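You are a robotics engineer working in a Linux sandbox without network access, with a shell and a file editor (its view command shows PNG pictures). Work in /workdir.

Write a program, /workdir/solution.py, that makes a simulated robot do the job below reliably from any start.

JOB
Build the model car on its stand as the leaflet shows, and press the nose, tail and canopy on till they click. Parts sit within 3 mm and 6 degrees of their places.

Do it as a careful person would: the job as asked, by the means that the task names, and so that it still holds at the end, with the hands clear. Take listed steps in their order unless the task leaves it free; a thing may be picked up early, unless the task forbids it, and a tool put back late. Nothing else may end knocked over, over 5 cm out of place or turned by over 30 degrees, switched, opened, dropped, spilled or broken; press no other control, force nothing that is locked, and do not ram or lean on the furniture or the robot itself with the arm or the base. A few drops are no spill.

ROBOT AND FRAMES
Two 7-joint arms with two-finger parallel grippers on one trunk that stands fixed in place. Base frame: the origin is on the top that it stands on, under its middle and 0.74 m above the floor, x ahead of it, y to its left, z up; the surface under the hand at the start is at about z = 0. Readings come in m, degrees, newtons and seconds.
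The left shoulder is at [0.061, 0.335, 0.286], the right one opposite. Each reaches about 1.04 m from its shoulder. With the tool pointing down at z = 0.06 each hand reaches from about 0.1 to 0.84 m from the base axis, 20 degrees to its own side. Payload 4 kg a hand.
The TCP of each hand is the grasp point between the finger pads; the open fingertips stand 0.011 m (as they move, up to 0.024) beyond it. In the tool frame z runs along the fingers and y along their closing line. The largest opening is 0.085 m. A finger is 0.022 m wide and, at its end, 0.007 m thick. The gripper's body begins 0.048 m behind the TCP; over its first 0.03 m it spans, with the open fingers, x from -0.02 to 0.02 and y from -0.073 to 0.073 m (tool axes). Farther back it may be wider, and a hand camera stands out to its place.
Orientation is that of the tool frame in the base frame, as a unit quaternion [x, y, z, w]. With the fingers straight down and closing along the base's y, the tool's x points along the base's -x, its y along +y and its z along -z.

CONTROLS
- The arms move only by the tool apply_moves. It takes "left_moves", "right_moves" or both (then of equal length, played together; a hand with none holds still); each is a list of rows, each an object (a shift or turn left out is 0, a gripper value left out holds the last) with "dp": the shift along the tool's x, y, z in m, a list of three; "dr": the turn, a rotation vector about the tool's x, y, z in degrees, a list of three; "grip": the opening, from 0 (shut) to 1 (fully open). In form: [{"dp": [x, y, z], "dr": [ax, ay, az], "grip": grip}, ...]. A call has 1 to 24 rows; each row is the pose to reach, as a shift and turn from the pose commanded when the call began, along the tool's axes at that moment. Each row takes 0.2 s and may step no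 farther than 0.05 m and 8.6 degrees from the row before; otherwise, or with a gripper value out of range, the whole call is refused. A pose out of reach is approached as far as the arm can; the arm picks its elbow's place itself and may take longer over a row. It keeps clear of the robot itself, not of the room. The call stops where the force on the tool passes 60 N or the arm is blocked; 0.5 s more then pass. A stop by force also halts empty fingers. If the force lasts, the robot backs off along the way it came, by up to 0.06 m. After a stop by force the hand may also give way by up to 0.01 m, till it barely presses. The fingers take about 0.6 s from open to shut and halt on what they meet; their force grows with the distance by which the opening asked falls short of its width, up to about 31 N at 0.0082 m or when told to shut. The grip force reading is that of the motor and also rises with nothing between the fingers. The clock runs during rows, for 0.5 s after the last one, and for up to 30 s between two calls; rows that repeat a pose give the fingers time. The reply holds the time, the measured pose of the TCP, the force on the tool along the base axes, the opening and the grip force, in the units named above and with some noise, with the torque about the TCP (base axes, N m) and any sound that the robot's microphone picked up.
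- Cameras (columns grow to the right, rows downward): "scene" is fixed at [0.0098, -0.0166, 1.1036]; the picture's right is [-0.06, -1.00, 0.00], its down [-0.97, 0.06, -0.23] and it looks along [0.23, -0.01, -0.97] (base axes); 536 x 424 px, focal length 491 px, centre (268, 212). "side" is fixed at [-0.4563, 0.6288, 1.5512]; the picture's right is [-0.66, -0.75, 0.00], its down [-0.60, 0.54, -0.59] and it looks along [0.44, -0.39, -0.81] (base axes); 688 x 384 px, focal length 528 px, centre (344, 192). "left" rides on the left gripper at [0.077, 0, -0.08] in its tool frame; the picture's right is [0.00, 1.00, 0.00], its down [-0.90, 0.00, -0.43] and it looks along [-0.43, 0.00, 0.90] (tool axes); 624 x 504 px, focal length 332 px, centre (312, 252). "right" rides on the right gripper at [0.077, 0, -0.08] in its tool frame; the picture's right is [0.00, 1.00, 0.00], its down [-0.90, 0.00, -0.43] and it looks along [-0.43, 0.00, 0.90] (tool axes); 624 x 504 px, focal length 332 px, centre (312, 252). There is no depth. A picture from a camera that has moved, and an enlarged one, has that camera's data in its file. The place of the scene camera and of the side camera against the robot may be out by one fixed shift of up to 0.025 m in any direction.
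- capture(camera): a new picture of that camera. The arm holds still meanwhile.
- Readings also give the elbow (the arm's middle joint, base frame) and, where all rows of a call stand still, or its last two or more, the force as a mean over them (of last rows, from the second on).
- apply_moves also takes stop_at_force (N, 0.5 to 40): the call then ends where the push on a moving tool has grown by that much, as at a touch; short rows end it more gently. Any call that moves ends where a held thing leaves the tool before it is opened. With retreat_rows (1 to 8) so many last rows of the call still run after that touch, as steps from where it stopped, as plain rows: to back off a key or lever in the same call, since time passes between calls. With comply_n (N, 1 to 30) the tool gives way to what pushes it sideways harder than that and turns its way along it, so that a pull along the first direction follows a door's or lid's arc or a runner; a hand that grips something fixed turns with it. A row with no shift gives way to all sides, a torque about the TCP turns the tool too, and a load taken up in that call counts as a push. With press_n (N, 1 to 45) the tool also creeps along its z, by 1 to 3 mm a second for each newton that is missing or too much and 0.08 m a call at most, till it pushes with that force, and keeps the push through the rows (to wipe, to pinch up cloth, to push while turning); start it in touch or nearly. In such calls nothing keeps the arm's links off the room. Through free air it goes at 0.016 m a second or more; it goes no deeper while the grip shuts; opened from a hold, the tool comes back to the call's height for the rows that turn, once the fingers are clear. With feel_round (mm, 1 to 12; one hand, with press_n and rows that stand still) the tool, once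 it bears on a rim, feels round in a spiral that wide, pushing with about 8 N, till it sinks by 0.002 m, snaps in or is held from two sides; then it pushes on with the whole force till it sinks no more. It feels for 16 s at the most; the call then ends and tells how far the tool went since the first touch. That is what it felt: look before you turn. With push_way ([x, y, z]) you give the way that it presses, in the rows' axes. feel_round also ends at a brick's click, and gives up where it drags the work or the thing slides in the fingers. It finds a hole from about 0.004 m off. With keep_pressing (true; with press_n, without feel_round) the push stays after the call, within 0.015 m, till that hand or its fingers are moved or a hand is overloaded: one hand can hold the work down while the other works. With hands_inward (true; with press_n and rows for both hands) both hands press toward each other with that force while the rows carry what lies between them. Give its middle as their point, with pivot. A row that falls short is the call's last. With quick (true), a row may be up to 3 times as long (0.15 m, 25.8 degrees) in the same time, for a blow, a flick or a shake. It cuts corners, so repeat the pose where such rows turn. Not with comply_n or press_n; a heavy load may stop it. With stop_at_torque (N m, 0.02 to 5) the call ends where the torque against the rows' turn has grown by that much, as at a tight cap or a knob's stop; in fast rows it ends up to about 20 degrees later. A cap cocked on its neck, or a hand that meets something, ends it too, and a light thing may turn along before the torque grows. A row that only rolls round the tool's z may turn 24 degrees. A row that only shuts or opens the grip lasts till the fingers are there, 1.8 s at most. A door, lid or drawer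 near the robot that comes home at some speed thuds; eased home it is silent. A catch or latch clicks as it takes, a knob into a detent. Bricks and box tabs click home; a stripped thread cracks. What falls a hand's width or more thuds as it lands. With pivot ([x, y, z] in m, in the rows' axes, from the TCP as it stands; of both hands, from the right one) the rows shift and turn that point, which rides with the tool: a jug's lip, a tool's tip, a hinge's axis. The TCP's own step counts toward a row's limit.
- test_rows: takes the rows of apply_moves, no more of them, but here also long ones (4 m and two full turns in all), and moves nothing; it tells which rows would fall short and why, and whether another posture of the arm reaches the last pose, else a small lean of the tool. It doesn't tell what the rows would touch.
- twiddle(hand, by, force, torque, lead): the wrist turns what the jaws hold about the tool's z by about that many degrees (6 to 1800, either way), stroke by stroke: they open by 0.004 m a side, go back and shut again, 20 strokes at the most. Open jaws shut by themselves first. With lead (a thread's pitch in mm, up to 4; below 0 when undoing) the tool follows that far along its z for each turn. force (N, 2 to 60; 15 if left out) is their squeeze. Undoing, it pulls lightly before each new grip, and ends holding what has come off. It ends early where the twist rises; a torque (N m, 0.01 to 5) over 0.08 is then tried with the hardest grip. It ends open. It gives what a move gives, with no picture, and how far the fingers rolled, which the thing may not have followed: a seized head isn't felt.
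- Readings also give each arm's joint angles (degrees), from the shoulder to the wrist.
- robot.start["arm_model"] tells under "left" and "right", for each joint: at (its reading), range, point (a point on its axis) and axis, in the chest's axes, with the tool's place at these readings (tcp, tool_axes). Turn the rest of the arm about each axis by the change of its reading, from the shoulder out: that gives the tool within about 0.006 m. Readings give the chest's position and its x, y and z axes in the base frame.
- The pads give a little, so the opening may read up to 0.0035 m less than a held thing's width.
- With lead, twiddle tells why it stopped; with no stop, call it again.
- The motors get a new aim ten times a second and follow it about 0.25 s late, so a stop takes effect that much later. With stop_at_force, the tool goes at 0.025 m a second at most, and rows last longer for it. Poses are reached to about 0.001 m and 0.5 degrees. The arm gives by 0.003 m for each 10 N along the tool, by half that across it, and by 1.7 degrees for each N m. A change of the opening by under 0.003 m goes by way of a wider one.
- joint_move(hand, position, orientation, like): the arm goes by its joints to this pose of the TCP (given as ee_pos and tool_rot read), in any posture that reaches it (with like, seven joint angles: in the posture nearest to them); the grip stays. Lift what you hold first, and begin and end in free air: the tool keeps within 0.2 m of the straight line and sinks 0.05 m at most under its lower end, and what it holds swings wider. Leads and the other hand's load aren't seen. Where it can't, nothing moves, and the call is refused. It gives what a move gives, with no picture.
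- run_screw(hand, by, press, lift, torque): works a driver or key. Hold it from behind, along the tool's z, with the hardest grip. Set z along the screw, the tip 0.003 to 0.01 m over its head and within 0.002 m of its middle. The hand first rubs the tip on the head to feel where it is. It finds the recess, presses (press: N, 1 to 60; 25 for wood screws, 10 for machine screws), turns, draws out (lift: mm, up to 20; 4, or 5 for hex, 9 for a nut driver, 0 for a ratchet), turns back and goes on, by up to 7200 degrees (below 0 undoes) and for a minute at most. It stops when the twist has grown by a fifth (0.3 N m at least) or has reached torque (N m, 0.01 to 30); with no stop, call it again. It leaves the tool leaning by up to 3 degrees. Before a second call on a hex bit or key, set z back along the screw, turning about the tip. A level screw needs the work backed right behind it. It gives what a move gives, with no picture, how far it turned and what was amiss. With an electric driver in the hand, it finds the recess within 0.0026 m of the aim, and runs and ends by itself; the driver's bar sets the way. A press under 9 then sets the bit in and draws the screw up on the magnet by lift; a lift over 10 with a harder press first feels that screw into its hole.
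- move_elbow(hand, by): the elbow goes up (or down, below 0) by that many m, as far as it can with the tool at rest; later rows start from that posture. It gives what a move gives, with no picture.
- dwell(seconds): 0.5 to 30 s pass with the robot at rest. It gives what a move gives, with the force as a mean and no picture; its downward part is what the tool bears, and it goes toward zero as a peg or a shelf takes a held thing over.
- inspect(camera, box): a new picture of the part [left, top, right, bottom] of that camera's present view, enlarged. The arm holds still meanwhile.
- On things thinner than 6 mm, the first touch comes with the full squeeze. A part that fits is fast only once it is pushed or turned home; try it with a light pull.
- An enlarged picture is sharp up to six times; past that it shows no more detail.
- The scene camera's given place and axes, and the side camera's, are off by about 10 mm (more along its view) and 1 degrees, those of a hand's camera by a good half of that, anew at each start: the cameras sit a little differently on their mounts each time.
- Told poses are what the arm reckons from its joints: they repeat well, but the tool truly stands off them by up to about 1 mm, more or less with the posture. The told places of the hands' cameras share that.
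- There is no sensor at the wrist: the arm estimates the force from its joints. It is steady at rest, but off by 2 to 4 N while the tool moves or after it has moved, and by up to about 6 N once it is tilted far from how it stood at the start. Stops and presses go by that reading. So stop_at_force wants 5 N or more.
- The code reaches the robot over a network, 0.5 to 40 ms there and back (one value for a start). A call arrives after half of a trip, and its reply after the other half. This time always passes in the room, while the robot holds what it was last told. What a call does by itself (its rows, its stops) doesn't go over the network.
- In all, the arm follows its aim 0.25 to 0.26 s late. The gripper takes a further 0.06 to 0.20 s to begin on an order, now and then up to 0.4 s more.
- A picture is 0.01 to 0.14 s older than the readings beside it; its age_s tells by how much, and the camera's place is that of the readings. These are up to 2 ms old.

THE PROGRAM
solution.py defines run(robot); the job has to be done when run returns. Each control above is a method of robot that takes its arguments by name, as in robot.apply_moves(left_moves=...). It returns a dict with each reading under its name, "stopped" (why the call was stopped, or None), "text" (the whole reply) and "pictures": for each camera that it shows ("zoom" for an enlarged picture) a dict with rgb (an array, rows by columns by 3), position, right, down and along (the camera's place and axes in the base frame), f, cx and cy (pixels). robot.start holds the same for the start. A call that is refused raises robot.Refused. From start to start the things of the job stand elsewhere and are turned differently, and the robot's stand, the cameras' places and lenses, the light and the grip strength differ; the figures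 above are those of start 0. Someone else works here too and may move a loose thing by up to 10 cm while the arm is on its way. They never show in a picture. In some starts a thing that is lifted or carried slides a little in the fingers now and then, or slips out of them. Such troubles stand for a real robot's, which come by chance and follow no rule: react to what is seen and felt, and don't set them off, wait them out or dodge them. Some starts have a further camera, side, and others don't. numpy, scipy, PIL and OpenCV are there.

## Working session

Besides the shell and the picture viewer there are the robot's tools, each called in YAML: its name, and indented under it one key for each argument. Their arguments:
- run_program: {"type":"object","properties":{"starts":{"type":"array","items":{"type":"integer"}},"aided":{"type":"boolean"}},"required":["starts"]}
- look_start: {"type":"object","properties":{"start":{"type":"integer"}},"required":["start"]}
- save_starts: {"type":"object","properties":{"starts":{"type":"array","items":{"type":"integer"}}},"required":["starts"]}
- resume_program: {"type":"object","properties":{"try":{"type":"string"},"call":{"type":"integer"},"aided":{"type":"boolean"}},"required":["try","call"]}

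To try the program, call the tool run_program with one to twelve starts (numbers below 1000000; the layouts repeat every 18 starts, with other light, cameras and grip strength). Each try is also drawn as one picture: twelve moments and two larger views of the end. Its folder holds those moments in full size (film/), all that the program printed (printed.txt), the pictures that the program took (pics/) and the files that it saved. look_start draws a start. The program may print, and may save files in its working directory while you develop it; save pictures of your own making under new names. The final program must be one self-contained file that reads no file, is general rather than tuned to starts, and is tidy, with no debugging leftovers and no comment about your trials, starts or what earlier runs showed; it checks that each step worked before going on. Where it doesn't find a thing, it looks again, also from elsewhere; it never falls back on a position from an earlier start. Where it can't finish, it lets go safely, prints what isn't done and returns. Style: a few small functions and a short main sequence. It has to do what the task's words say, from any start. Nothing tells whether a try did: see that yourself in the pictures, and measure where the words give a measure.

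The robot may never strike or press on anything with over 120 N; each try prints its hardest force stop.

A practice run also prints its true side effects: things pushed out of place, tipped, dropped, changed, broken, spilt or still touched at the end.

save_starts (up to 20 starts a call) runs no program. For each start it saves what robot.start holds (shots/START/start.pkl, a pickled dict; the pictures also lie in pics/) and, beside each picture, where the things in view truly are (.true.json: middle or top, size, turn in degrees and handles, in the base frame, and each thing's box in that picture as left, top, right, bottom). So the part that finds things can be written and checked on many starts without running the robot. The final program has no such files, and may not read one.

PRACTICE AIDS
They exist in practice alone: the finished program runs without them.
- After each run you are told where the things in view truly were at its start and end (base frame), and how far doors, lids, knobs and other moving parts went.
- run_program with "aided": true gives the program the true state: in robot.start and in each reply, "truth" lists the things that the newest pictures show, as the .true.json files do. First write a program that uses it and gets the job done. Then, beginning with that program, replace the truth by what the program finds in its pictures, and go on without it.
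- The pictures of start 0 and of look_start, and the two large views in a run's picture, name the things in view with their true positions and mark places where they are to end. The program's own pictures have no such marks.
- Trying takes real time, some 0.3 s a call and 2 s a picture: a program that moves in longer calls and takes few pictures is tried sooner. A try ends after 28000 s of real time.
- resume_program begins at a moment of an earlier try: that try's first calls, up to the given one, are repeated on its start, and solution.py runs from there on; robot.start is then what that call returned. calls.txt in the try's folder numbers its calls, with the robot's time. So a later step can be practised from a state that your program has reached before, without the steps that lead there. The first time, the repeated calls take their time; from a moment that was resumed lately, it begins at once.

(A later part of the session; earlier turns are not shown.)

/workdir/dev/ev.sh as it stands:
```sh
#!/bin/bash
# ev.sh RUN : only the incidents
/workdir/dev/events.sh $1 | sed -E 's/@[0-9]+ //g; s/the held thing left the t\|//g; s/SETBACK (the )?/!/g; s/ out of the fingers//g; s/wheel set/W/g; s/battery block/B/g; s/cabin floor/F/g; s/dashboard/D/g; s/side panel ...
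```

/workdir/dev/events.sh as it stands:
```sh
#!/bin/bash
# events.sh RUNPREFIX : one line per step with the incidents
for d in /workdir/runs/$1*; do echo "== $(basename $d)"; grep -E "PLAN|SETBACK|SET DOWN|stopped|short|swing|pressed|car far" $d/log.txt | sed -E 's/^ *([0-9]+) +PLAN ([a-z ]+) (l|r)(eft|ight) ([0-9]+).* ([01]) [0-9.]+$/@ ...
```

run_program:
  starts: [75,78,79,81,84,87,90,91,92,98,100,101]

```text
start 75: the program ran to its end; ended at 907 s after 467 calls; force stops 0; side effects: none; picture: runs/028_start75/film.png
truly, at the start (base frame, m): wheel set middle [0.152, 0.374, 0.018], turned 165.0 degrees; model seat middle [0.139, 0.275, 0.015], turned 1.0 degrees; side panel middle [0.154, -0.052, 0.018], turned -53.0 degrees; wheel set middle [0.344, 0.341, 0.03], turned -167.0 degrees; model seat middle [0.147, 0.034, 0.015], turned -76.0 degrees; side panel middle [0.465, 0.121, 0.03], turned -94.0 degrees; battery block middle [0.359, 0.175, 0.017], turned -180.0 degrees; cabin floor middle [0.259, 0.353, 0.02], turned 103.0 degrees; dashboard middle [0.134, 0.198, 0.01], turned -164.0 degrees; rear wing middle [0.453, -0.327, 0.021], turned -80.0 degrees; car nose middle [0.368, -0.42, 0.026], turned 138.0 degrees; car tail middle [0.346, -0.212, 0.033], turned 167.0 degrees; canopy middle [0.21, -0.279, 0.027], turned -24.0 degrees; car leaflet middle [0.619, -0.019, 0.133], turned -91.0 degrees; coupe board middle [0.345, 0.005, 0.008], turned -90.0 degrees; chassis stand middle [0.305, 0.005, 0.04], turned -90.0 degrees
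truly, at the end (base frame, m): wheel set middle [0.304, 0.077, 0.046], turned 90.0 degrees; model seat middle [0.294, 0.019, 0.073], turned -90.0 degrees; side panel middle [0.267, 0.006, 0.058], turned -90.0 degrees; wheel set middle [0.305, -0.067, 0.046], turned 90.0 degrees; model seat middle [0.316, 0.019, 0.073], turned -90.0 degrees; side panel middle [0.343, 0.006, 0.058], turned 90.0 degrees; battery block middle [0.305, 0.005, 0.045], turned 90.0 degrees; cabin floor middle [0.305, 0.005, 0.058], turned -90.0 degrees; dashboard middle [0.305, -0.024, 0.068], turned -90.0 degrees; rear wing middle [0.305, 0.099, 0.084], turned 90.0 degrees; car nose middle [0.305, -0.074, 0.058], turned -90.0 degrees; car tail middle [0.305, 0.084, 0.061], turned -90.0 degrees; canopy middle [0.305, 0.005, 0.083], turned -90.0 degrees; green t-shirt middle [0.626, 0.379, 0.046], its own corners (two of the hem, then the upper outer ends) [[0.725, 0.337, 0.002], [0.693, 0.355, 0.002], [0.723, 0.419, 0.031], [0.722, 0.405, 0.004]], the middle of its top edge [0.568, 0.401, 0.079], 13% lying open; orange t-shirt middle [0.615, -0.352, 0.044], its own corners (two of the hem, then the upper outer ends) [[0.521, -0.36, 0.003], [0.626, -0.333, 0.002], [0.534, -0.481, 0.012], [0.546, -0.292, 0.001]], the middle of its top edge [0.725, -0.384, 0.004], 12% lying open
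The car is built.

start 78: the program ran to its end; ended at 881 s after 457 calls; force stops 0; side effects: none; picture: runs/028_start78/film.png
truly, at the start (base frame, m): wheel set middle [0.393, 0.418, 0.024], turned 61.0 degrees; model seat middle [0.393, -0.028, 0.027], turned 81.0 degrees; side panel middle [0.439, 0.139, 0.03], turned 159.0 degrees; wheel set middle [0.179, 0.218, 0.024], turned 55.0 degrees; model seat middle [0.208, -0.123, 0.027], turned 30.0 degrees; side panel middle [0.493, -0.051, 0.03], turned -80.0 degrees; battery block middle [0.313, 0.426, 0.011], turned 90.0 degrees; cabin floor middle [0.146, 0.06, 0.014], turned -140.0 degrees; dashboard middle [0.437, 0.192, 0.022], turned -94.0 degrees; rear wing middle [0.467, -0.201, 0.021], turned -106.0 degrees; car nose middle [0.144, -0.217, 0.018], turned -87.0 degrees; car tail middle [0.319, -0.213, 0.033], turned -42.0 degrees; canopy middle [0.396, -0.43, 0.021], turned -8.0 degrees; green t-shirt middle [0.626, 0.379, 0.046], its own corners (two of the hem, then the upper outer ends) [[0.725, 0.337, 0.002], [0.693, 0.355, 0.002], [0.723, 0.419, 0.031], [0.722, 0.405, 0.004]], the middle of its top edge [0.568, 0.401, 0.079], 13% lying open; car leaflet middle [0.62, 0.005, 0.133], turned -90.0 degrees; coupe board middle [0.345, 0.005, 0.008], turned -90.0 degrees
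truly, at the end (base frame, m): wheel set middle [0.305, -0.067, 0.046], turned 90.0 degrees; model seat middle [0.317, 0.018, 0.073], turned -90.0 degrees; side panel middle [0.343, 0.005, 0.058], turned 90.0 degrees; wheel set middle [0.306, 0.077, 0.047], turned 90.0 degrees; model seat middle [0.294, 0.018, 0.073], turned -90.0 degrees; side panel middle [0.267, 0.005, 0.058], turned -90.0 degrees; battery block middle [0.305, 0.005, 0.045], turned 90.0 degrees; cabin floor middle [0.305, 0.005, 0.058], turned -90.0 degrees; dashboard middle [0.305, -0.025, 0.068], turned -91.0 degrees; rear wing middle [0.305, 0.099, 0.084], turned 90.0 degrees; car nose middle [0.305, -0.074, 0.058], turned -90.0 degrees; car tail middle [0.305, 0.084, 0.061], turned -90.0 degrees; canopy middle [0.305, 0.005, 0.083], turned -90.0 degrees; green t-shirt middle [0.626, 0.379, 0.046], its own corners (two of the hem, then the upper outer ends) [[0.725, 0.337, 0.002], [0.693, 0.355, 0.002], [0.723, 0.419, 0.031], [0.722, 0.405, 0.004]], the middle of its top edge [0.568, 0.401, 0.079], 13% lying open; orange t-shirt middle [0.615, -0.352, 0.044], its own corners (two of the hem, then the upper outer ends) [[0.521, -0.36, 0.003], [0.626, -0.333, 0.002], [0.534, -0.481, 0.012], [0.546, -0.292, 0.001]], the middle of its top edge [0.725, -0.384, 0.004], 12% lying open
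The car is built.

start 79: the program ran to its end; ended at 717 s after 385 calls; force stops 0; side effects: none; picture: runs/028_start79/film.png
truly, at the start (base frame, m): wheel set middle [0.48, 0.398, 0.024], turned -12.0 degrees; model seat middle [0.359, 0.219, 0.027], turned 111.0 degrees; side panel middle [0.474, 0.075, 0.03], turned -115.0 degrees; wheel set middle [0.331, 0.305, 0.03], turned -96.0 degrees; model seat middle [0.409, 0.339, 0.027], turned 153.0 degrees; side panel middle [0.434, 0.249, 0.03], turned -109.0 degrees; battery block middle [0.177, 0.061, 0.012], turned -49.0 degrees; cabin floor middle [0.293, 0.438, 0.015], turned 136.0 degrees; dashboard middle [0.134, 0.231, 0.01], turned 172.0 degrees; rear wing middle [0.359, -0.322, 0.021], turned 58.0 degrees; car nose middle [0.375, -0.231, 0.03], turned -104.0 degrees; car tail middle [0.181, -0.09, 0.029], turned -169.0 degrees; canopy middle [0.177, -0.295, 0.024], turned 24.0 degrees; green t-shirt middle [0.626, 0.379, 0.046], its own corners (two of the hem, then the upper outer ends) [[0.725, 0.337, 0.002], [0.693, 0.355, 0.002], [0.723, 0.419, 0.031], [0.722, 0.405, 0.004]], the middle of its top edge [0.568, 0.401, 0.079], 13% lying open; car leaflet middle [0.634, 0.018, 0.133], turned -90.0 degrees; chassis stand middle [0.305, 0.005, 0.04], turned -90.0 degrees
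truly, at the end (base frame, m): wheel set middle [0.304, -0.067, 0.046], turned -90.0 degrees; model seat middle [0.293, 0.018, 0.073], turned -90.0 degrees; side panel middle [0.343, 0.005, 0.058], turned 90.0 degrees; wheel set middle [0.304, 0.077, 0.046], turned -90.0 degrees; model seat middle [0.317, 0.018, 0.073], turned -90.0 degrees; side panel middle [0.267, 0.005, 0.058], turned -90.0 degrees; battery block middle [0.305, 0.005, 0.045], turned 90.0 degrees; cabin floor middle [0.305, 0.005, 0.058], turned -90.0 degrees; dashboard middle [0.305, -0.025, 0.068], turned -90.0 degrees; rear wing middle [0.305, 0.098, 0.084], turned -90.0 degrees; car nose middle [0.305, -0.074, 0.058], turned -90.0 degrees; car tail middle [0.305, 0.084, 0.061], turned -90.0 degrees; canopy middle [0.305, 0.005, 0.083], turned -90.0 degrees; green t-shirt middle [0.626, 0.379, 0.046], its own corners (two of the hem, then the upper outer ends) [[0.725, 0.337, 0.002], [0.693, 0.355, 0.002], [0.723, 0.419, 0.031], [0.722, 0.405, 0.004]], the middle of its top edge [0.568, 0.401, 0.079], 13% lying open; orange t-shirt middle [0.615, -0.352, 0.044], its own corners (two of the hem, then the upper outer ends) [[0.521, -0.36, 0.003], [0.626, -0.333, 0.002], [0.534, -0.481, 0.012], [0.546, -0.292, 0.001]], the middle of its top edge [0.725, -0.384, 0.004], 12% lying open
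The car is built.

start 81: the program ran to its end; ended at 756 s after 400 calls; force stops 0; side effects: none; picture: runs/028_start81/film.png
truly, at the start (base frame, m): wheel set middle [0.48, 0.376, 0.024], turned -13.0 degrees; model seat middle [0.398, -0.087, 0.027], turned 34.0 degrees; side panel middle [0.264, 0.304, 0.03], turned 85.0 degrees; wheel set middle [0.144, 0.228, 0.018], turned -120.0 degrees; model seat middle [0.159, 0.149, 0.015], turned 58.0 degrees; side panel middle [0.466, -0.022, 0.03], turned 88.0 degrees; battery block middle [0.328, 0.377, 0.011], turned 93.0 degrees; cabin floor middle [0.181, 0.348, 0.017], turned -24.0 degrees; dashboard middle [0.181, 0.071, 0.018], turned 110.0 degrees; rear wing middle [0.146, -0.248, 0.009], turned 152.0 degrees; car nose middle [0.422, -0.343, 0.03], turned 73.0 degrees; car tail middle [0.409, -0.235, 0.033], turned -168.0 degrees; canopy middle [0.339, -0.47, 0.023], turned 156.0 degrees; green t-shirt middle [0.626, 0.329, 0.046], its own corners (two of the hem, then the upper outer ends) [[0.725, 0.287, 0.002], [0.693, 0.305, 0.002], [0.723, 0.369, 0.031], [0.722, 0.355, 0.004]], the middle of its top edge [0.568, 0.351, 0.079], 13% lying open; car leaflet middle [0.622, -0.056, 0.133], turned -92.0 degrees; chassis stand middle [0.305, -0.045, 0.04], turned -90.0 degrees
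truly, at the end (base frame, m): wheel set middle [0.306, -0.117, 0.046], turned 90.0 degrees; model seat middle [0.317, -0.032, 0.073], turned -90.0 degrees; side panel middle [0.267, -0.045, 0.058], turned -90.0 degrees; wheel set middle [0.305, 0.027, 0.046], turned -90.0 degrees; model seat middle [0.294, -0.032, 0.073], turned -90.0 degrees; side panel middle [0.343, -0.045, 0.058], turned 90.0 degrees; battery block middle [0.305, -0.045, 0.045], turned 90.0 degrees; cabin floor middle [0.305, -0.046, 0.058], turned -90.0 degrees; dashboard middle [0.306, -0.075, 0.068], turned -91.0 degrees; rear wing middle [0.305, 0.048, 0.084], turned 90.0 degrees; car nose middle [0.305, -0.124, 0.058], turned -90.0 degrees; car tail middle [0.305, 0.034, 0.061], turned -90.0 degrees; canopy middle [0.305, -0.045, 0.083], turned -90.0 degrees; green t-shirt middle [0.626, 0.329, 0.046], its own corners (two of the hem, then the upper outer ends) [[0.725, 0.287, 0.002], [0.693, 0.305, 0.002], [0.723, 0.369, 0.031], [0.722, 0.355, 0.004]], the middle of its top edge [0.568, 0.351, 0.078], 13% lying open; orange t-shirt middle [0.615, -0.402, 0.044], its own corners (two of the hem, then the upper outer ends) [[0.521, -0.41, 0.003], [0.626, -0.383, 0.002], [0.534, -0.531, 0.012], [0.546, -0.342, 0.001]], the middle of its top edge [0.725, -0.434, 0.004], 12% lying open
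The car is built.

start 84: the program ran to its end; ended at 806 s after 432 calls; force stops 0; side effects: none; picture: runs/028_start84/film.png
truly, at the start (base frame, m): wheel set middle [0.438, 0.449, 0.018], turned -93.0 degrees; model seat middle [0.447, 0.134, 0.027], turned 167.0 degrees; side panel middle [0.161, 0.187, 0.008], turned -80.0 degrees; wheel set middle [0.449, 0.045, 0.03], turned -59.0 degrees; model seat middle [0.447, 0.191, 0.027], turned -125.0 degrees; side panel middle [0.424, -0.388, 0.03], turned -118.0 degrees; battery block middle [0.267, 0.205, 0.017], turned -94.0 degrees; cabin floor middle [0.27, 0.391, 0.02], turned 113.0 degrees; dashboard middle [0.18, 0.391, 0.018], turned -110.0 degrees; rear wing middle [0.436, -0.289, 0.021], turned -73.0 degrees; car nose middle [0.142, -0.006, 0.018], turned -1.0 degrees; car tail middle [0.214, -0.194, 0.033], turned 163.0 degrees; canopy middle [0.414, -0.177, 0.027], turned -17.0 degrees; car leaflet middle [0.621, -0.014, 0.133], turned -90.0 degrees; chassis stand middle [0.305, 0.005, 0.04], turned -90.0 degrees; coupe board middle [0.345, 0.005, 0.008], turned -90.0 degrees
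truly, at the end (base frame, m): wheel set middle [0.305, 0.077, 0.047], turned 90.0 degrees; model seat middle [0.293, 0.017, 0.073], turned -90.0 degrees; side panel middle [0.267, 0.004, 0.058], turned -90.0 degrees; wheel set middle [0.305, -0.067, 0.046], turned 90.0 degrees; model seat middle [0.317, 0.018, 0.073], turned -90.0 degrees; side panel middle [0.343, 0.004, 0.058], turned 90.0 degrees; battery block middle [0.305, 0.005, 0.045], turned -90.0 degrees; cabin floor middle [0.305, 0.004, 0.058], turned -90.0 degrees; dashboard middle [0.305, -0.025, 0.068], turned -90.0 degrees; rear wing middle [0.305, 0.098, 0.084], turned 90.0 degrees; car nose middle [0.305, -0.074, 0.058], turned -90.0 degrees; car tail middle [0.305, 0.084, 0.061], turned -90.0 degrees; canopy middle [0.305, 0.005, 0.083], turned -90.0 degrees; green t-shirt middle [0.627, 0.379, 0.046], its own corners (two of the hem, then the upper outer ends) [[0.725, 0.336, 0.002], [0.693, 0.355, 0.002], [0.724, 0.419, 0.031], [0.723, 0.405, 0.004]], the middle of its top edge [0.568, 0.4, 0.079], 13% lying open; orange t-shirt middle [0.615, -0.352, 0.044], its own corners (two of the hem, then the upper outer ends) [[0.521, -0.36, 0.003], [0.625, -0.333, 0.002], [0.534, -0.481, 0.012], [0.546, -0.293, 0.001]], the middle of its top edge [0.725, -0.384, 0.004], 12% lying open
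The car is built.

start 87: the program ran to its end; ended at 732 s after 383 calls; force stops 0; side effects: none; picture: runs/028_start87/film.png
truly, at the start (base frame, m): wheel set middle [0.398, 0.422, 0.024], turned -168.0 degrees; model seat middle [0.208, -0.143, 0.027], turned -140.0 degrees; side panel middle [0.449, 0.191, 0.03], turned 110.0 degrees; wheel set middle [0.135, 0.253, 0.018], turned 94.0 degrees; model seat middle [0.388, 0.167, 0.027], turned -90.0 degrees; side panel middle [0.476, -0.029, 0.03], turned -117.0 degrees; battery block middle [0.198, 0.188, 0.017], turned 88.0 degrees; cabin floor middle [0.32, 0.325, 0.02], turned -90.0 degrees; dashboard middle [0.252, 0.375, 0.022], turned 15.0 degrees; rear wing middle [0.491, -0.389, 0.016], turned 180.0 degrees; car nose middle [0.162, -0.034, 0.024], turned -129.0 degrees; car tail middle [0.457, -0.263, 0.033], turned 48.0 degrees; canopy middle [0.263, -0.253, 0.027], turned 88.0 degrees; car leaflet middle [0.627, 0.019, 0.133], turned -90.0 degrees; chassis stand middle [0.305, 0.005, 0.04], turned -90.0 degrees; coupe board middle [0.345, 0.005, 0.008], turned -90.0 degrees
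truly, at the end (base frame, m): wheel set middle [0.305, -0.066, 0.046], turned 90.0 degrees; model seat middle [0.316, 0.019, 0.073], turned -90.0 degrees; side panel middle [0.267, 0.005, 0.058], turned -90.0 degrees; wheel set middle [0.305, 0.078, 0.046], turned 90.0 degrees; model seat middle [0.293, 0.019, 0.073], turned -91.0 degrees; side panel middle [0.343, 0.005, 0.058], turned 90.0 degrees; battery block middle [0.305, 0.006, 0.045], turned 90.0 degrees; cabin floor middle [0.305, 0.005, 0.058], turned -90.0 degrees; dashboard middle [0.305, -0.024, 0.068], turned -90.0 degrees; rear wing middle [0.305, 0.099, 0.084], turned 90.0 degrees; car nose middle [0.305, -0.073, 0.058], turned -90.0 degrees; car tail middle [0.305, 0.085, 0.061], turned -90.0 degrees; canopy middle [0.305, 0.006, 0.083], turned -90.0 degrees; green t-shirt middle [0.626, 0.379, 0.046], its own corners (two of the hem, then the upper outer ends) [[0.725, 0.337, 0.002], [0.693, 0.355, 0.002], [0.723, 0.419, 0.031], [0.722, 0.405, 0.004]], the middle of its top edge [0.568, 0.401, 0.079], 13% lying open; orange t-shirt middle [0.615, -0.352, 0.044], its own corners (two of the hem, then the upper outer ends) [[0.521, -0.36, 0.003], [0.626, -0.333, 0.002], [0.534, -0.481, 0.012], [0.546, -0.292, 0.001]], the middle of its top edge [0.725, -0.384, 0.004], 12% lying open
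The car is built.

start 90: the program ran to its end; ended at 839 s after 433 calls; force stops 0; side effects: none; picture: runs/028_start90/film.png
truly, at the start (base frame, m): wheel set middle [0.213, 0.174, 0.024], turned 70.0 degrees; model seat middle [0.414, -0.031, 0.027], turned -96.0 degrees; side panel middle [0.457, -0.156, 0.03], turned -144.0 degrees; wheel set middle [0.319, 0.339, 0.018], turned 87.0 degrees; model seat middle [0.167, -0.194, 0.009], turned 66.0 degrees; side panel middle [0.148, -0.065, 0.018], turned -115.0 degrees; battery block middle [0.456, 0.071, 0.017], turned 100.0 degrees; cabin floor middle [0.381, 0.094, 0.02], turned -87.0 degrees; dashboard middle [0.143, 0.008, 0.01], turned 99.0 degrees; rear wing middle [0.383, -0.425, 0.021], turned 111.0 degrees; car nose middle [0.208, -0.319, 0.03], turned 84.0 degrees; car tail middle [0.434, -0.526, 0.027], turned 94.0 degrees; canopy middle [0.207, -0.424, 0.027], turned -101.0 degrees; car leaflet middle [0.624, -0.053, 0.133], turned -92.0 degrees; green t-shirt middle [0.626, 0.279, 0.046], its own corners (two of the hem, then the upper outer ends) [[0.725, 0.237, 0.002], [0.693, 0.255, 0.002], [0.723, 0.319, 0.031], [0.722, 0.305, 0.004]], the middle of its top edge [0.568, 0.301, 0.079], 13% lying open; orange t-shirt middle [0.615, -0.452, 0.044], its own corners (two of the hem, then the upper outer ends) [[0.521, -0.46, 0.003], [0.626, -0.433, 0.002], [0.534, -0.581, 0.012], [0.546, -0.392, 0.001]], the middle of its top edge [0.725, -0.484, 0.004], 12% lying open
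truly, at the end (base frame, m): wheel set middle [0.305, -0.023, 0.046], turned -90.0 degrees; model seat middle [0.316, -0.082, 0.073], turned -90.0 degrees; side panel middle [0.343, -0.095, 0.058], turned 90.0 degrees; wheel set middle [0.305, -0.167, 0.046], turned 91.0 degrees; model seat middle [0.294, -0.082, 0.073], turned -90.0 degrees; side panel middle [0.267, -0.095, 0.058], turned -90.0 degrees; battery block middle [0.305, -0.096, 0.045], turned 90.0 degrees; cabin floor middle [0.305, -0.095, 0.058], turned -90.0 degrees; dashboard middle [0.305, -0.125, 0.068], turned -90.0 degrees; rear wing middle [0.305, -0.002, 0.084], turned -90.0 degrees; car nose middle [0.305, -0.175, 0.058], turned -90.0 degrees; car tail middle [0.305, -0.017, 0.061], turned -90.0 degrees; canopy middle [0.305, -0.096, 0.083], turned -90.0 degrees; orange t-shirt middle [0.615, -0.452, 0.044], its own corners (two of the hem, then the upper outer ends) [[0.521, -0.46, 0.003], [0.626, -0.433, 0.002], [0.534, -0.581, 0.012], [0.546, -0.392, 0.001]], the middle of its top edge [0.725, -0.484, 0.004], 12% lying open; green t-shirt middle [0.626, 0.279, 0.046], its own corners (two of the hem, then the upper outer ends) [[0.725, 0.237, 0.002], [0.693, 0.255, 0.002], [0.723, 0.319, 0.031], [0.722, 0.305, 0.004]], the middle of its top edge [0.568, 0.301, 0.079], 13% lying open
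The car is built.

start 91: the program ran to its end; ended at 696 s after 378 calls; force stops 0; side effects: none; picture: runs/028_start91/film.png
truly, at the start (base frame, m): wheel set middle [0.425, 0.311, 0.029], turned -90.0 degrees; model seat middle [0.414, 0.232, 0.027], turned -123.0 degrees; side panel middle [0.362, -0.194, 0.03], turned 0.0 degrees; wheel set middle [0.288, 0.47, 0.018], turned 62.0 degrees; model seat middle [0.377, 0.387, 0.015], turned 167.0 degrees; side panel middle [0.436, -0.024, 0.03], turned 163.0 degrees; battery block middle [0.451, 0.373, 0.012], turned 57.0 degrees; cabin floor middle [0.431, 0.122, 0.02], turned -170.0 degrees; dashboard middle [0.327, 0.203, 0.022], turned 14.0 degrees; rear wing middle [0.41, -0.348, 0.021], turned -170.0 degrees; car nose middle [0.176, -0.135, 0.026], turned 19.0 degrees; car tail middle [0.183, -0.281, 0.029], turned 178.0 degrees; canopy middle [0.214, -0.419, 0.025], turned 84.0 degrees; car leaflet middle [0.634, -0.008, 0.133], turned -90.0 degrees; coupe board middle [0.345, -0.045, 0.008], turned -90.0 degrees; chassis stand middle [0.305, -0.045, 0.04], turned -90.0 degrees
truly, at the end (base frame, m): wheel set middle [0.305, -0.117, 0.046], turned -90.0 degrees; model seat middle [0.293, -0.032, 0.073], turned -90.0 degrees; side panel middle [0.267, -0.045, 0.058], turned -90.0 degrees; wheel set middle [0.304, 0.027, 0.046], turned 90.0 degrees; model seat middle [0.317, -0.032, 0.073], turned -89.0 degrees; side panel middle [0.343, -0.044, 0.058], turned 90.0 degrees; battery block middle [0.305, -0.044, 0.045], turned -90.0 degrees; cabin floor middle [0.305, -0.045, 0.058], turned -90.0 degrees; dashboard middle [0.306, -0.074, 0.068], turned -89.0 degrees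; rear wing middle [0.305, 0.049, 0.084], turned 90.0 degrees; car nose middle [0.305, -0.124, 0.058], turned -90.0 degrees; car tail middle [0.305, 0.034, 0.061], turned -90.0 degrees; canopy middle [0.305, -0.045, 0.083], turned -90.0 degrees; green t-shirt middle [0.626, 0.329, 0.046], its own corners (two of the hem, then the upper outer ends) [[0.725, 0.287, 0.002], [0.693, 0.305, 0.002], [0.723, 0.369, 0.031], [0.722, 0.355, 0.004]], the middle of its top edge [0.568, 0.351, 0.079], 13% lying open; orange t-shirt middle [0.615, -0.402, 0.044], its own corners (two of the hem, then the upper outer ends) [[0.521, -0.41, 0.003], [0.626, -0.383, 0.002], [0.534, -0.531, 0.012], [0.546, -0.342, 0.001]], the middle of its top edge [0.725, -0.434, 0.004], 12% lying open
The car is built.

start 92: the program ran to its end; ended at 1050 s after 528 calls; force stops 0; side effects: none; picture: runs/028_start92/film.png
truly, at the start (base frame, m): wheel set middle [0.428, 0.521, 0.024], turned -165.0 degrees; model seat middle [0.478, 0.384, 0.027], turned 168.0 degrees; side panel middle [0.472, 0.156, 0.03], turned 76.0 degrees; wheel set middle [0.301, 0.402, 0.03], turned 6.0 degrees; model seat middle [0.166, 0.288, 0.014], turned 13.0 degrees; side panel middle [0.167, 0.001, 0.018], turned 106.0 degrees; battery block middle [0.327, 0.549, 0.005], turned 128.0 degrees; cabin floor middle [0.153, 0.404, 0.008], turned 103.0 degrees; dashboard middle [0.164, 0.183, 0.01], turned -93.0 degrees; rear wing middle [0.332, -0.21, 0.021], turned -160.0 degrees; car nose middle [0.227, -0.123, 0.03], turned 178.0 degrees; car tail middle [0.454, -0.151, 0.033], turned 39.0 degrees; canopy middle [0.208, -0.236, 0.027], turned 162.0 degrees; chassis stand middle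 [0.305, 0.105, 0.04], turned -90.0 degrees; coupe board middle [0.345, 0.105, 0.008], turned -90.0 degrees; green t-shirt middle [0.627, 0.479, 0.046], its own corners (two of the hem, then the upper outer ends) [[0.725, 0.436, 0.002], [0.693, 0.455, 0.002], [0.724, 0.519, 0.031], [0.723, 0.505, 0.004]], the middle of its top edge [0.568, 0.5, 0.079], 13% lying open
truly, at the end (base frame, m): wheel set middle [0.305, 0.032, 0.046], turned 90.0 degrees; model seat middle [0.317, 0.117, 0.073], turned -90.0 degrees; side panel middle [0.343, 0.105, 0.058], turned 90.0 degrees; wheel set middle [0.305, 0.176, 0.046], turned -90.0 degrees; model seat middle [0.294, 0.118, 0.073], turned -91.0 degrees; side panel middle [0.267, 0.104, 0.058], turned -90.0 degrees; battery block middle [0.305, 0.104, 0.045], turned 90.0 degrees; cabin floor middle [0.305, 0.104, 0.058], turned -90.0 degrees; dashboard middle [0.305, 0.075, 0.068], turned -90.0 degrees; rear wing middle [0.305, 0.198, 0.084], turned -90.0 degrees; car nose middle [0.305, 0.026, 0.058], turned -90.0 degrees; car tail middle [0.305, 0.184, 0.061], turned -90.0 degrees; canopy middle [0.305, 0.105, 0.083], turned -90.0 degrees; green t-shirt middle [0.627, 0.479, 0.046], its own corners (two of the hem, then the upper outer ends) [[0.725, 0.436, 0.002], [0.693, 0.455, 0.002], [0.724, 0.519, 0.031], [0.723, 0.505, 0.004]], the middle of its top edge [0.568, 0.5, 0.079], 13% lying open; orange t-shirt middle [0.615, -0.252, 0.044], its own corners (two of the hem, then the upper outer ends) [[0.521, -0.26, 0.003], [0.625, -0.233, 0.002], [0.534, -0.381, 0.012], [0.546, -0.193, 0.001]], the middle of its top edge [0.725, -0.284, 0.004], 12% lying open
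The car is built.

start 98: the program ran to its end; ended at 350 s after 197 calls; force stops 0; side effects: none; picture: runs/028_start98/film.png
truly, at the start (base frame, m): wheel set middle [0.408, 0.342, 0.03], turned 77.0 degrees; model seat middle [0.35, -0.105, 0.027], turned -108.0 degrees; side panel middle [0.384, 0.076, 0.03], turned -31.0 degrees; wheel set middle [0.091, 0.2, 0.018], turned 125.0 degrees; model seat middle [0.416, -0.061, 0.027], turned 145.0 degrees; side panel middle [0.105, 0.024, 0.018], turned -80.0 degrees; battery block middle [0.383, 0.202, 0.017], turned 66.0 degrees; cabin floor middle [0.261, 0.239, 0.02], turned -23.0 degrees; dashboard middle [0.276, 0.366, 0.018], turned -173.0 degrees; rear wing middle [0.387, -0.342, 0.021], turned -175.0 degrees; car nose middle [0.279, -0.23, 0.03], turned -1.0 degrees; car tail middle [0.37, -0.255, 0.033], turned -90.0 degrees; canopy middle [0.286, -0.449, 0.026], turned 153.0 degrees; orange t-shirt middle [0.565, -0.402, 0.044], its own corners (two of the hem, then the upper outer ends) [[0.471, -0.41, 0.003], [0.576, -0.383, 0.002], [0.484, -0.531, 0.012], [0.496, -0.342, 0.001]], the middle of its top edge [0.675, -0.434, 0.004], 12% lying open; green t-shirt middle [0.576, 0.329, 0.046], its own corners (two of the hem, then the upper outer ends) [[0.675, 0.287, 0.002], [0.643, 0.305, 0.002], [0.673, 0.369, 0.031], [0.672, 0.355, 0.004]], the middle of its top edge [0.518, 0.351, 0.079], 13% lying open; car leaflet middle [0.563, -0.037, 0.133], turned -89.0 degrees
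truly, at the end (base frame, m): wheel set middle [0.255, -0.116, 0.046], turned -90.0 degrees; model seat middle [0.35, -0.105, 0.027], turned -108.0 degrees; side panel middle [0.384, 0.076, 0.03], turned -31.0 degrees; wheel set middle [0.258, 0.077, 0.046], turned -127.0 degrees; model seat middle [0.416, -0.061, 0.027], turned 145.0 degrees; side panel middle [0.105, 0.024, 0.018], turned -80.0 degrees; battery block middle [0.383, 0.202, 0.017], turned 66.0 degrees; cabin floor middle [0.261, 0.239, 0.02], turned -23.0 degrees; dashboard middle [0.276, 0.366, 0.018], turned -173.0 degrees; rear wing middle [0.387, -0.342, 0.021], turned -175.0 degrees; car nose middle [0.279, -0.23, 0.03], turned -1.0 degrees; car tail middle [0.37, -0.255, 0.033], turned -90.0 degrees; canopy middle [0.286, -0.449, 0.026], turned 153.0 degrees; chassis stand middle [0.255, -0.044, 0.04], turned -90.0 degrees; coupe board middle [0.295, -0.045, 0.008], turned -90.0 degrees; green t-shirt middle [0.576, 0.329, 0.046], its own corners (two of the hem, then the upper outer ends) [[0.675, 0.287, 0.002], [0.643, 0.305, 0.002], [0.673, 0.369, 0.031], [0.672, 0.355, 0.004]], the middle of its top edge [0.518, 0.351, 0.079], 13% lying open
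Stopped: there is nowhere to set the wheel set down. Not mounted: wheel set, battery block, cabin floor, seat, seat, dashboard, side panel, side panel, nose, tail, canopy, rear wing.

start 100: the program ran to its end; ended at 928 s after 479 calls; force stops 0; side effects: none; picture: runs/028_start100/film.png
truly, at the start (base frame, m): wheel set middle [0.388, 0.454, 0.018], turned 103.0 degrees; model seat middle [0.466, 0.431, 0.009], turned -172.0 degrees; side panel middle [0.169, 0.054, 0.025], turned 159.0 degrees; wheel set middle [0.212, 0.4, 0.024], turned 92.0 degrees; model seat middle [0.164, -0.051, 0.014], turned 27.0 degrees; side panel middle [0.488, -0.094, 0.03], turned -79.0 degrees; battery block middle [0.085, 0.122, 0.005], turned -172.0 degrees; cabin floor middle [0.269, 0.243, 0.02], turned 20.0 degrees; dashboard middle [0.415, 0.242, 0.022], turned -43.0 degrees; rear wing middle [0.384, -0.384, 0.016], turned 6.0 degrees; car nose middle [0.207, -0.201, 0.03], turned 144.0 degrees; car tail middle [0.422, -0.148, 0.033], turned -173.0 degrees; canopy middle [0.208, -0.394, 0.024], turned 30.0 degrees; car leaflet middle [0.619, 0.017, 0.133], turned -90.0 degrees; chassis stand middle [0.305, 0.005, 0.04], turned -90.0 degrees; coupe board middle [0.345, 0.005, 0.008], turned -90.0 degrees
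truly, at the end (base frame, m): wheel set middle [0.305, -0.067, 0.046], turned 90.0 degrees; model seat middle [0.317, 0.019, 0.073], turned -90.0 degrees; side panel middle [0.267, 0.006, 0.058], turned -90.0 degrees; wheel set middle [0.305, 0.078, 0.046], turned 90.0 degrees; model seat middle [0.294, 0.019, 0.073], turned -90.0 degrees; side panel middle [0.343, 0.005, 0.058], turned 90.0 degrees; battery block middle [0.305, 0.006, 0.045], turned -90.0 degrees; cabin floor middle [0.305, 0.005, 0.058], turned -90.0 degrees; dashboard middle [0.305, -0.024, 0.068], turned -90.0 degrees; rear wing middle [0.305, 0.099, 0.084], turned 90.0 degrees; car nose middle [0.305, -0.073, 0.058], turned -90.0 degrees; car tail middle [0.305, 0.085, 0.061], turned -90.0 degrees; canopy middle [0.305, 0.006, 0.083], turned -90.0 degrees; green t-shirt middle [0.627, 0.379, 0.046], its own corners (two of the hem, then the upper outer ends) [[0.725, 0.336, 0.002], [0.693, 0.355, 0.002], [0.724, 0.419, 0.031], [0.723, 0.405, 0.004]], the middle of its top edge [0.568, 0.4, 0.079], 13% lying open; orange t-shirt middle [0.615, -0.352, 0.044], its own corners (two of the hem, then the upper outer ends) [[0.521, -0.36, 0.003], [0.625, -0.333, 0.002], [0.534, -0.481, 0.012], [0.546, -0.293, 0.001]], the middle of its top edge [0.725, -0.384, 0.004], 12% lying open
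The car is built.

start 101: the program ran to its end; ended at 1016 s after 519 calls; force stops 0; side effects: none; picture: runs/028_start101/film.png
truly, at the start (base frame, m): wheel set middle [0.452, 0.183, 0.03], turned 68.0 degrees; model seat middle [0.214, 0.433, 0.009], turned -172.0 degrees; side panel middle [0.219, 0.174, 0.03], turned -176.0 degrees; wheel set middle [0.44, 0.258, 0.03], turned 95.0 degrees; model seat middle [0.21, -0.025, 0.027], turned 148.0 degrees; side panel middle [0.432, -0.103, 0.03], turned -30.0 degrees; battery block middle [0.339, 0.317, 0.017], turned 117.0 degrees; cabin floor middle [0.38, 0.456, 0.008], turned 96.0 degrees; dashboard middle [0.201, 0.357, 0.022], turned -34.0 degrees; rear wing middle [0.464, -0.33, 0.021], turned -113.0 degrees; car nose middle [0.16, -0.177, 0.025], turned -49.0 degrees; car tail middle [0.344, -0.328, 0.033], turned 75.0 degrees; canopy middle [0.187, -0.345, 0.025], turned -80.0 degrees; car leaflet middle [0.62, 0.005, 0.133], turned -90.0 degrees; chassis stand middle [0.305, 0.005, 0.04], turned -90.0 degrees; coupe board middle [0.345, 0.005, 0.008], turned -90.0 degrees
truly, at the end (base frame, m): wheel set middle [0.305, -0.067, 0.046], turned -90.0 degrees; model seat middle [0.294, 0.018, 0.073], turned -90.0 degrees; side panel middle [0.343, 0.005, 0.058], turned 90.0 degrees; wheel set middle [0.305, 0.077, 0.046], turned -90.0 degrees; model seat middle [0.316, 0.018, 0.073], turned -91.0 degrees; side panel middle [0.267, 0.005, 0.058], turned -90.0 degrees; battery block middle [0.305, 0.005, 0.045], turned -90.0 degrees; cabin floor middle [0.305, 0.005, 0.058], turned -90.0 degrees; dashboard middle [0.305, -0.025, 0.068], turned -89.0 degrees;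 rear wing middle [0.305, 0.099, 0.084], turned -90.0 degrees; car nose middle [0.305, -0.074, 0.058], turned -90.0 degrees; car tail middle [0.305, 0.084, 0.061], turned -90.0 degrees; canopy middle [0.305, 0.005, 0.083], turned -90.0 degrees; green t-shirt middle [0.627, 0.379, 0.046], its own corners (two of the hem, then the upper outer ends) [[0.725, 0.336, 0.002], [0.693, 0.355, 0.002], [0.724, 0.419, 0.031], [0.723, 0.405, 0.004]], the middle of its top edge [0.568, 0.4, 0.079], 13% lying open; orange t-shirt middle [0.615, -0.352, 0.044], its own corners (two of the hem, then the upper outer ends) [[0.521, -0.36, 0.003], [0.625, -0.333, 0.002], [0.534, -0.481, 0.012], [0.546, -0.293, 0.001]], the middle of its top edge [0.725, -0.384, 0.004], 12% lying open
The car is built.
```

```bash
cd /workdir; W=330 dev/ev.sh 028; n=$(grep -n "PLAN wheel" runs/028_start98/log.txt | sed -n 2p | cut -d: -f1); sed -n "$((n)),$((n+24))p" runs/028_start98/log.txt | grep -v " elbow " | sed -E 's/ +/ /g' | cut -c1-170
```

```text
== 028_start100
swing W l1 W l4 B r4 !B was not caught B l8 down B r2 F r2 S l3 down S r0 S r4 h1 down S r0 D l0 P r1 P r3 N l5 p T r0 p C r5 down swing C r1 p G r1 swing p 
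== 028_start101
W l1 W l1 B l2 !B was not caught B r3 F l2 !F slipped F l2 S l2 S l3 down S r0 D l3 P r1 !P slipped P l1 p P r2 h1 !P lies otherwise P l2 h1 !hands would meet down P l2 h1 down P r1 p N l6 p T r0 p C l8 down swing C r1 swing p G r1 
== 028_start75
W l1 W l3 B l2 F r4 S r2 S l6 down S r0 D r0 P l1 P l1 !P slipped P l2 h1 swing down P l1 N r6 short right [-2.068 2.325 -4.667] [ 18.9 12.6 44.1 141.4 -35.9 19.3 -7 !right arm fell short N r3 swing touch swing p T r0 !T slipped T r0 p C l1 p G r1 p 
== 028_start78
W l1 W r2 !W slipped W r1 touch !W slipped short right [0. 0. 0.] [ 34.2 47.3 -28.2 87.3 9.2 58.2 119.2] [-1.2 -0 !W cannot be gripped where it lies B l2 F r1 S r0 S l0 !S slipped S l3 down S l3 down S r0 D l0 P l1 P r3 N l6 p T r0 !T slipped T l0 p C r1 swing p G r1 p 
== 028_start79
swing W l1 W l2 B r3 F l2 S l0 S l0 D r1 P l1 P l1 N r3 touch p T l0 p C l6 p G r1 p 
== 028_start81
W l1 swing W r1 B l2 F r1 S l2 S r0 D l2 P l1 P r1 p N r3 p T r0 p C r1 p G l1 p 
== 028_start84
W l1 p W l1 B r2 F r4 S l0 S l0 D r10 P r1 p P r2 h1 down P l1 N l3 p T l0 p C r1 p G r1 p 
== 028_start87
swing W l1 W l4 B r2 F l2 S r0 S l0 D l1 P l1 P l1 N l3 p T r0 p C l1 p G r2 p 
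== 028_start90
W l1 W r1 B l2 F l2 S r0 S l3 down S r0 D r0 P r1 P l4 h1 N l3 swing touch p T r0 p C l8 p G r1 p 
== 028_start91
W l1 swing W l1 B l2 F l2 S l0 S l0 D l0 P l1 P r1 N l3 p T l2 p C r13 p G r1 p 
== 028_start92
swing W l1 W l2 B l2 F l9 down F l2 S l7 !S was not caught S l5 !S lies otherwise S l5 S l4 h1 !S slipped S l3 down S r0 swing D r5 P l1 swing P r1 N l3 swing !N slipped N r2 h1 !N lies otherwise swing N l2 h1 swing down swing N l3 swing p T r0 p C l1 swing !C slipped swing C l1 p G r1 p swing 
== 028_start98
W l1 W l3 !W is no longer there W l4 stopped left out of reach [ 2. -0.1 -0.2] [0.066 0.081 0.225] short left [0. 0. 0.] [ 57.6 23.7 -58.4 111.4 24.4 81.4 -8.2] [ 2. -0. swing stopped left out of reach [ 1.1 2.1 -2.6] [0.009 0.162 0.119] short left [0. 0. 0.] [130.9 32.3 10.9 122.6 6. 63.6 54.5] [ 1.1 2.1 - swing stopped left ou
 518 PLAN wheel set left 3.347 0.012 [-0.5 0. -0.866] 0 176.3
 526 [043] before pick 0.05 [-19.353 -9.637 -8.5 ] [ -40.834 -101.643 101.643]
 526 SETBACK the wheel set is no longer there
 530 [044] survey [0.255 0.163 0. ] None
 535 [045] found wheel set 0.912 [0.017 0.182 0.018] [0. 0. 1.]
 537 PLAN wheel set left 4.609 0.012 [ 0.433 -0.5 -0.75 ] 0 189.9
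 540 stopped left out of reach [ 2. -0.1 -0.2] [0.066 0.081 0.225]
 540 short left [0. 0. 0.] [ 57.6 23.7 -58.4 111.4 24.4 81.4 -8.2] [ 2. -0.1 -0.2]
 540 swing [135.546 33.427 0. 116.623 11.685 70.501 57.904] [ 57.6 23.7 -58.4 111.4 24.4 81.4 -8.2]
 547 [046] before pick 0.802 [0.761 0.364 0. ] [-0. 0. -0.012]
 550 gripped 0.012 0.012 43.6 [ 0.2 0.8 -1. ] [ 0.026 -0.152 -0.113]
 551 [047] held 0.97 [ 0.216 0.04 -0.069] [ 0.01 -0.1 0.016]
 553 stopped left out of reach [ 1.1 2.1 -2.6] [0.009 0.162 0.119]
 553 short left [0. 0. 0.] [130.9 32.3 10.9 122.6 6. 63.6 54.5] [ 1.1 2.1 -2.6]
 553 swing [ 39.716 37.66 0. 99.691 -20.291 67.778 -27.993] [130.9 32.3 10.9 122.6 6. 63.6 54.5]
 553 stopped left out of reach [ 0.1 1.8 -3.1] [0.009 0.162 0.124]
 553 short left [0. 0. 0.] [130.9 31.5 10.8 122.5 6.1 64.3 54.5] [ 0.1 1.8 -3.1]
 554 refused it found no way there; nothing moved
 554 SETBACK the left arm refused: it found no way there; nothing moved
 554 stopped left out of reach [ 0.2 2. -3.2] [0.009 0.162 0.124]
 554 short left [0. 0. 0.] [130.9 31.4 10.8 122.5 6.1 64.5 54.5] [ 0.2 2. -3.2]
```

```bash
cd /workdir && n=$(grep -n "PLAN wheel" runs/028_start98/log.txt | sed -n 2p | cut -d: -f1); sed -n "$((n+25)),\$p" runs/028_start98/log.txt | grep -vE " elbow | short " | sed -E 's/ +/ /g; s/(\.[0-9]{3})[0-9]+/\1/g' | cut -c1-120 | awk '{k=$0; sub(/^ [0-9]+ (\[[0-9]+\] )?/,"",k); if(k !~ /^held/) print}' | uniq -f1 | head -60; grep -E "SETBACK" runs/028_start98/log.txt | cut -c8- | uniq -c
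```

```text
 558 SET DOWN [0.285 0.135 0.029] [0. 0. 1.]
 559 stopped left out of reach [ 0.3 2. -3.2] [0.009 0.162 0.124]
 559 swing [ 7.208 35.95 0. 116.176 -33.732 62.872 26.003] [130.9 31.4 10.8 122.5 6.1 64.5 54.5]
 560 stopped left out of reach [ 0.5 1.9 -3. ] [0.009 0.162 0.124]
 560 refused it found no way there; nothing moved
 560 SETBACK the left arm refused: it found no way there; nothing moved
 560 stopped left out of reach [ 0.2 2. -3.2] [0.009 0.162 0.124]
 563 SET DOWN [0.285 0.135 0.029] [0. 0. 1.]
 564 stopped left out of reach [ 0.3 2. -3.1] [0.009 0.162 0.124]
 564 swing [ 18.954 41.493 0. 101.901 -20.082 74.943 31.091] [130.9 31.4 10.8 122.5 6.1 64.5 54.5]
 564 stopped left out of reach [ 0.2 2.1 -3. ] [0.009 0.162 0.124]
 565 refused it found no way there; nothing moved
 565 SETBACK the left arm refused: it found no way there; nothing moved
 565 stopped left out of reach [ 0.2 2. -3.2] [0.009 0.162 0.124]
 568 SET DOWN [0.285 0.135 0.029] [0. 0. 1.]
 569 stopped left out of reach [ 0.2 2. -3.1] [0.009 0.162 0.124]
 569 swing [31.439 45.118 0. 93. -8.323 82.732 40.716] [130.9 31.4 10.8 122.5 6.1 64.5 54.5]
 570 stopped left out of reach [ 0.1 1.9 -2.9] [0.009 0.162 0.124]
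 570 refused it found no way there; nothing moved
 570 SETBACK the left arm refused: it found no way there; nothing moved
 570 stopped left out of reach [ 0.4 1.8 -3. ] [0.009 0.162 0.124]
 573 SET DOWN [ 0.225 -0.345 0.029] [0. 0. 1.]
 574 stopped left out of reach [ 0.2 1.9 -3.1] [0.009 0.162 0.124]
 574 swing [ 63.057 46.565 0. 89.59 -68.625 30.678 -27.758] [130.9 31.4 10.8 122.5 6.1 64.5 54.5]
 575 stopped left out of reach [ 0.1 1.8 -3.2] [0.009 0.162 0.124]
 575 refused it found no way there; nothing moved
 575 SETBACK the left arm refused: it found no way there; nothing moved
 575 stopped left out of reach [ 0.1 1.9 -3.1] [0.009 0.162 0.124]
 580 SET DOWN [0.225 0.165 0.029] [0. 0. 1.]
 580 stopped left out of reach [-0.1 1.7 -2.9] [0.009 0.162 0.124]
 580 swing [ 75.63 35.257 0. 117.98 23.592 65.183 64.874] [130.9 31.4 10.8 122.5 6.1 64.5 54.5]
 581 stopped left out of reach [ 0. 1.7 -2.9] [0.009 0.162 0.124]
 589 PLAN wheel set right 1.968 0.012 [ 0. 0. -1.] 0 80.2
 598 [054] before pick 0.846 [-0.348 0.423 0.016] [ 0.025 -0.022 0.461]
 600 gripped 0.012 0.012 43.5 [-0.8 1. 0.2] [-0.442 -0.406 0.702]
 605 stopped right stopped in row 24 (right hand): the held thing left the tool; the commanded pose is now the measured 
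 605 SETBACK the wheel set slipped out of the fingers
 609 [056] survey [0.255 0.052 0. ] None
 610 [057] survey [0.255 0.052 0. ] wheel set
 661 [058] found wheel set 0.708 [0.258 0.077 0.046] [0.907 0.414 0.075]
 663 PLAN wheel set right 8.27 0.012 [-0.483 -0.259 0.837] 0 280.8
 676 [059] before pick 0.735 [-0.001 0.336 -0.318] [-0.198 -0. -0.124]
 678 gripped 0.012 0.012 43.8 [-2.4 -2.1 2.1] [ 0.173 -0.361 0.242]
 683 SETBACK there is nowhere to set the wheel set down
 746 stopped right stopped in row 19 (right hand): the force on the tool changed by as much as was asked; the commanded 
      1 SETBACK the wheel set is no longer there
      5 SETBACK the left arm refused: it found no way there; nothing moved
      1 SETBACK the wheel set slipped out of the fingers
     32 SETBACK there is nowhere to set the wheel set down
```

```bash
cd /workdir && ls runs/028_start98/film; python3 - <<'E'
import cv2,glob,numpy as np
fs=sorted(glob.glob('/workdir/runs/028_start98/film/*.png'))[6:]
ims=[cv2.imread(f) for f in fs]
cv2.imwrite('/workdir/v/a.png',np.vstack([np.hstack([i[:,60:580] for i in ims[:3]]),np.hstack([i[:,60:580] for i in ims[3:6]])]))
E
```

```text
00_0s.png
01_18s.png
02_39s.png
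03_66s.png
04_89s.png
05_110s.png
06_146s.png
07_175s.png
08_207s.png
09_245s.png
10_304s.png
11_350s.png
```

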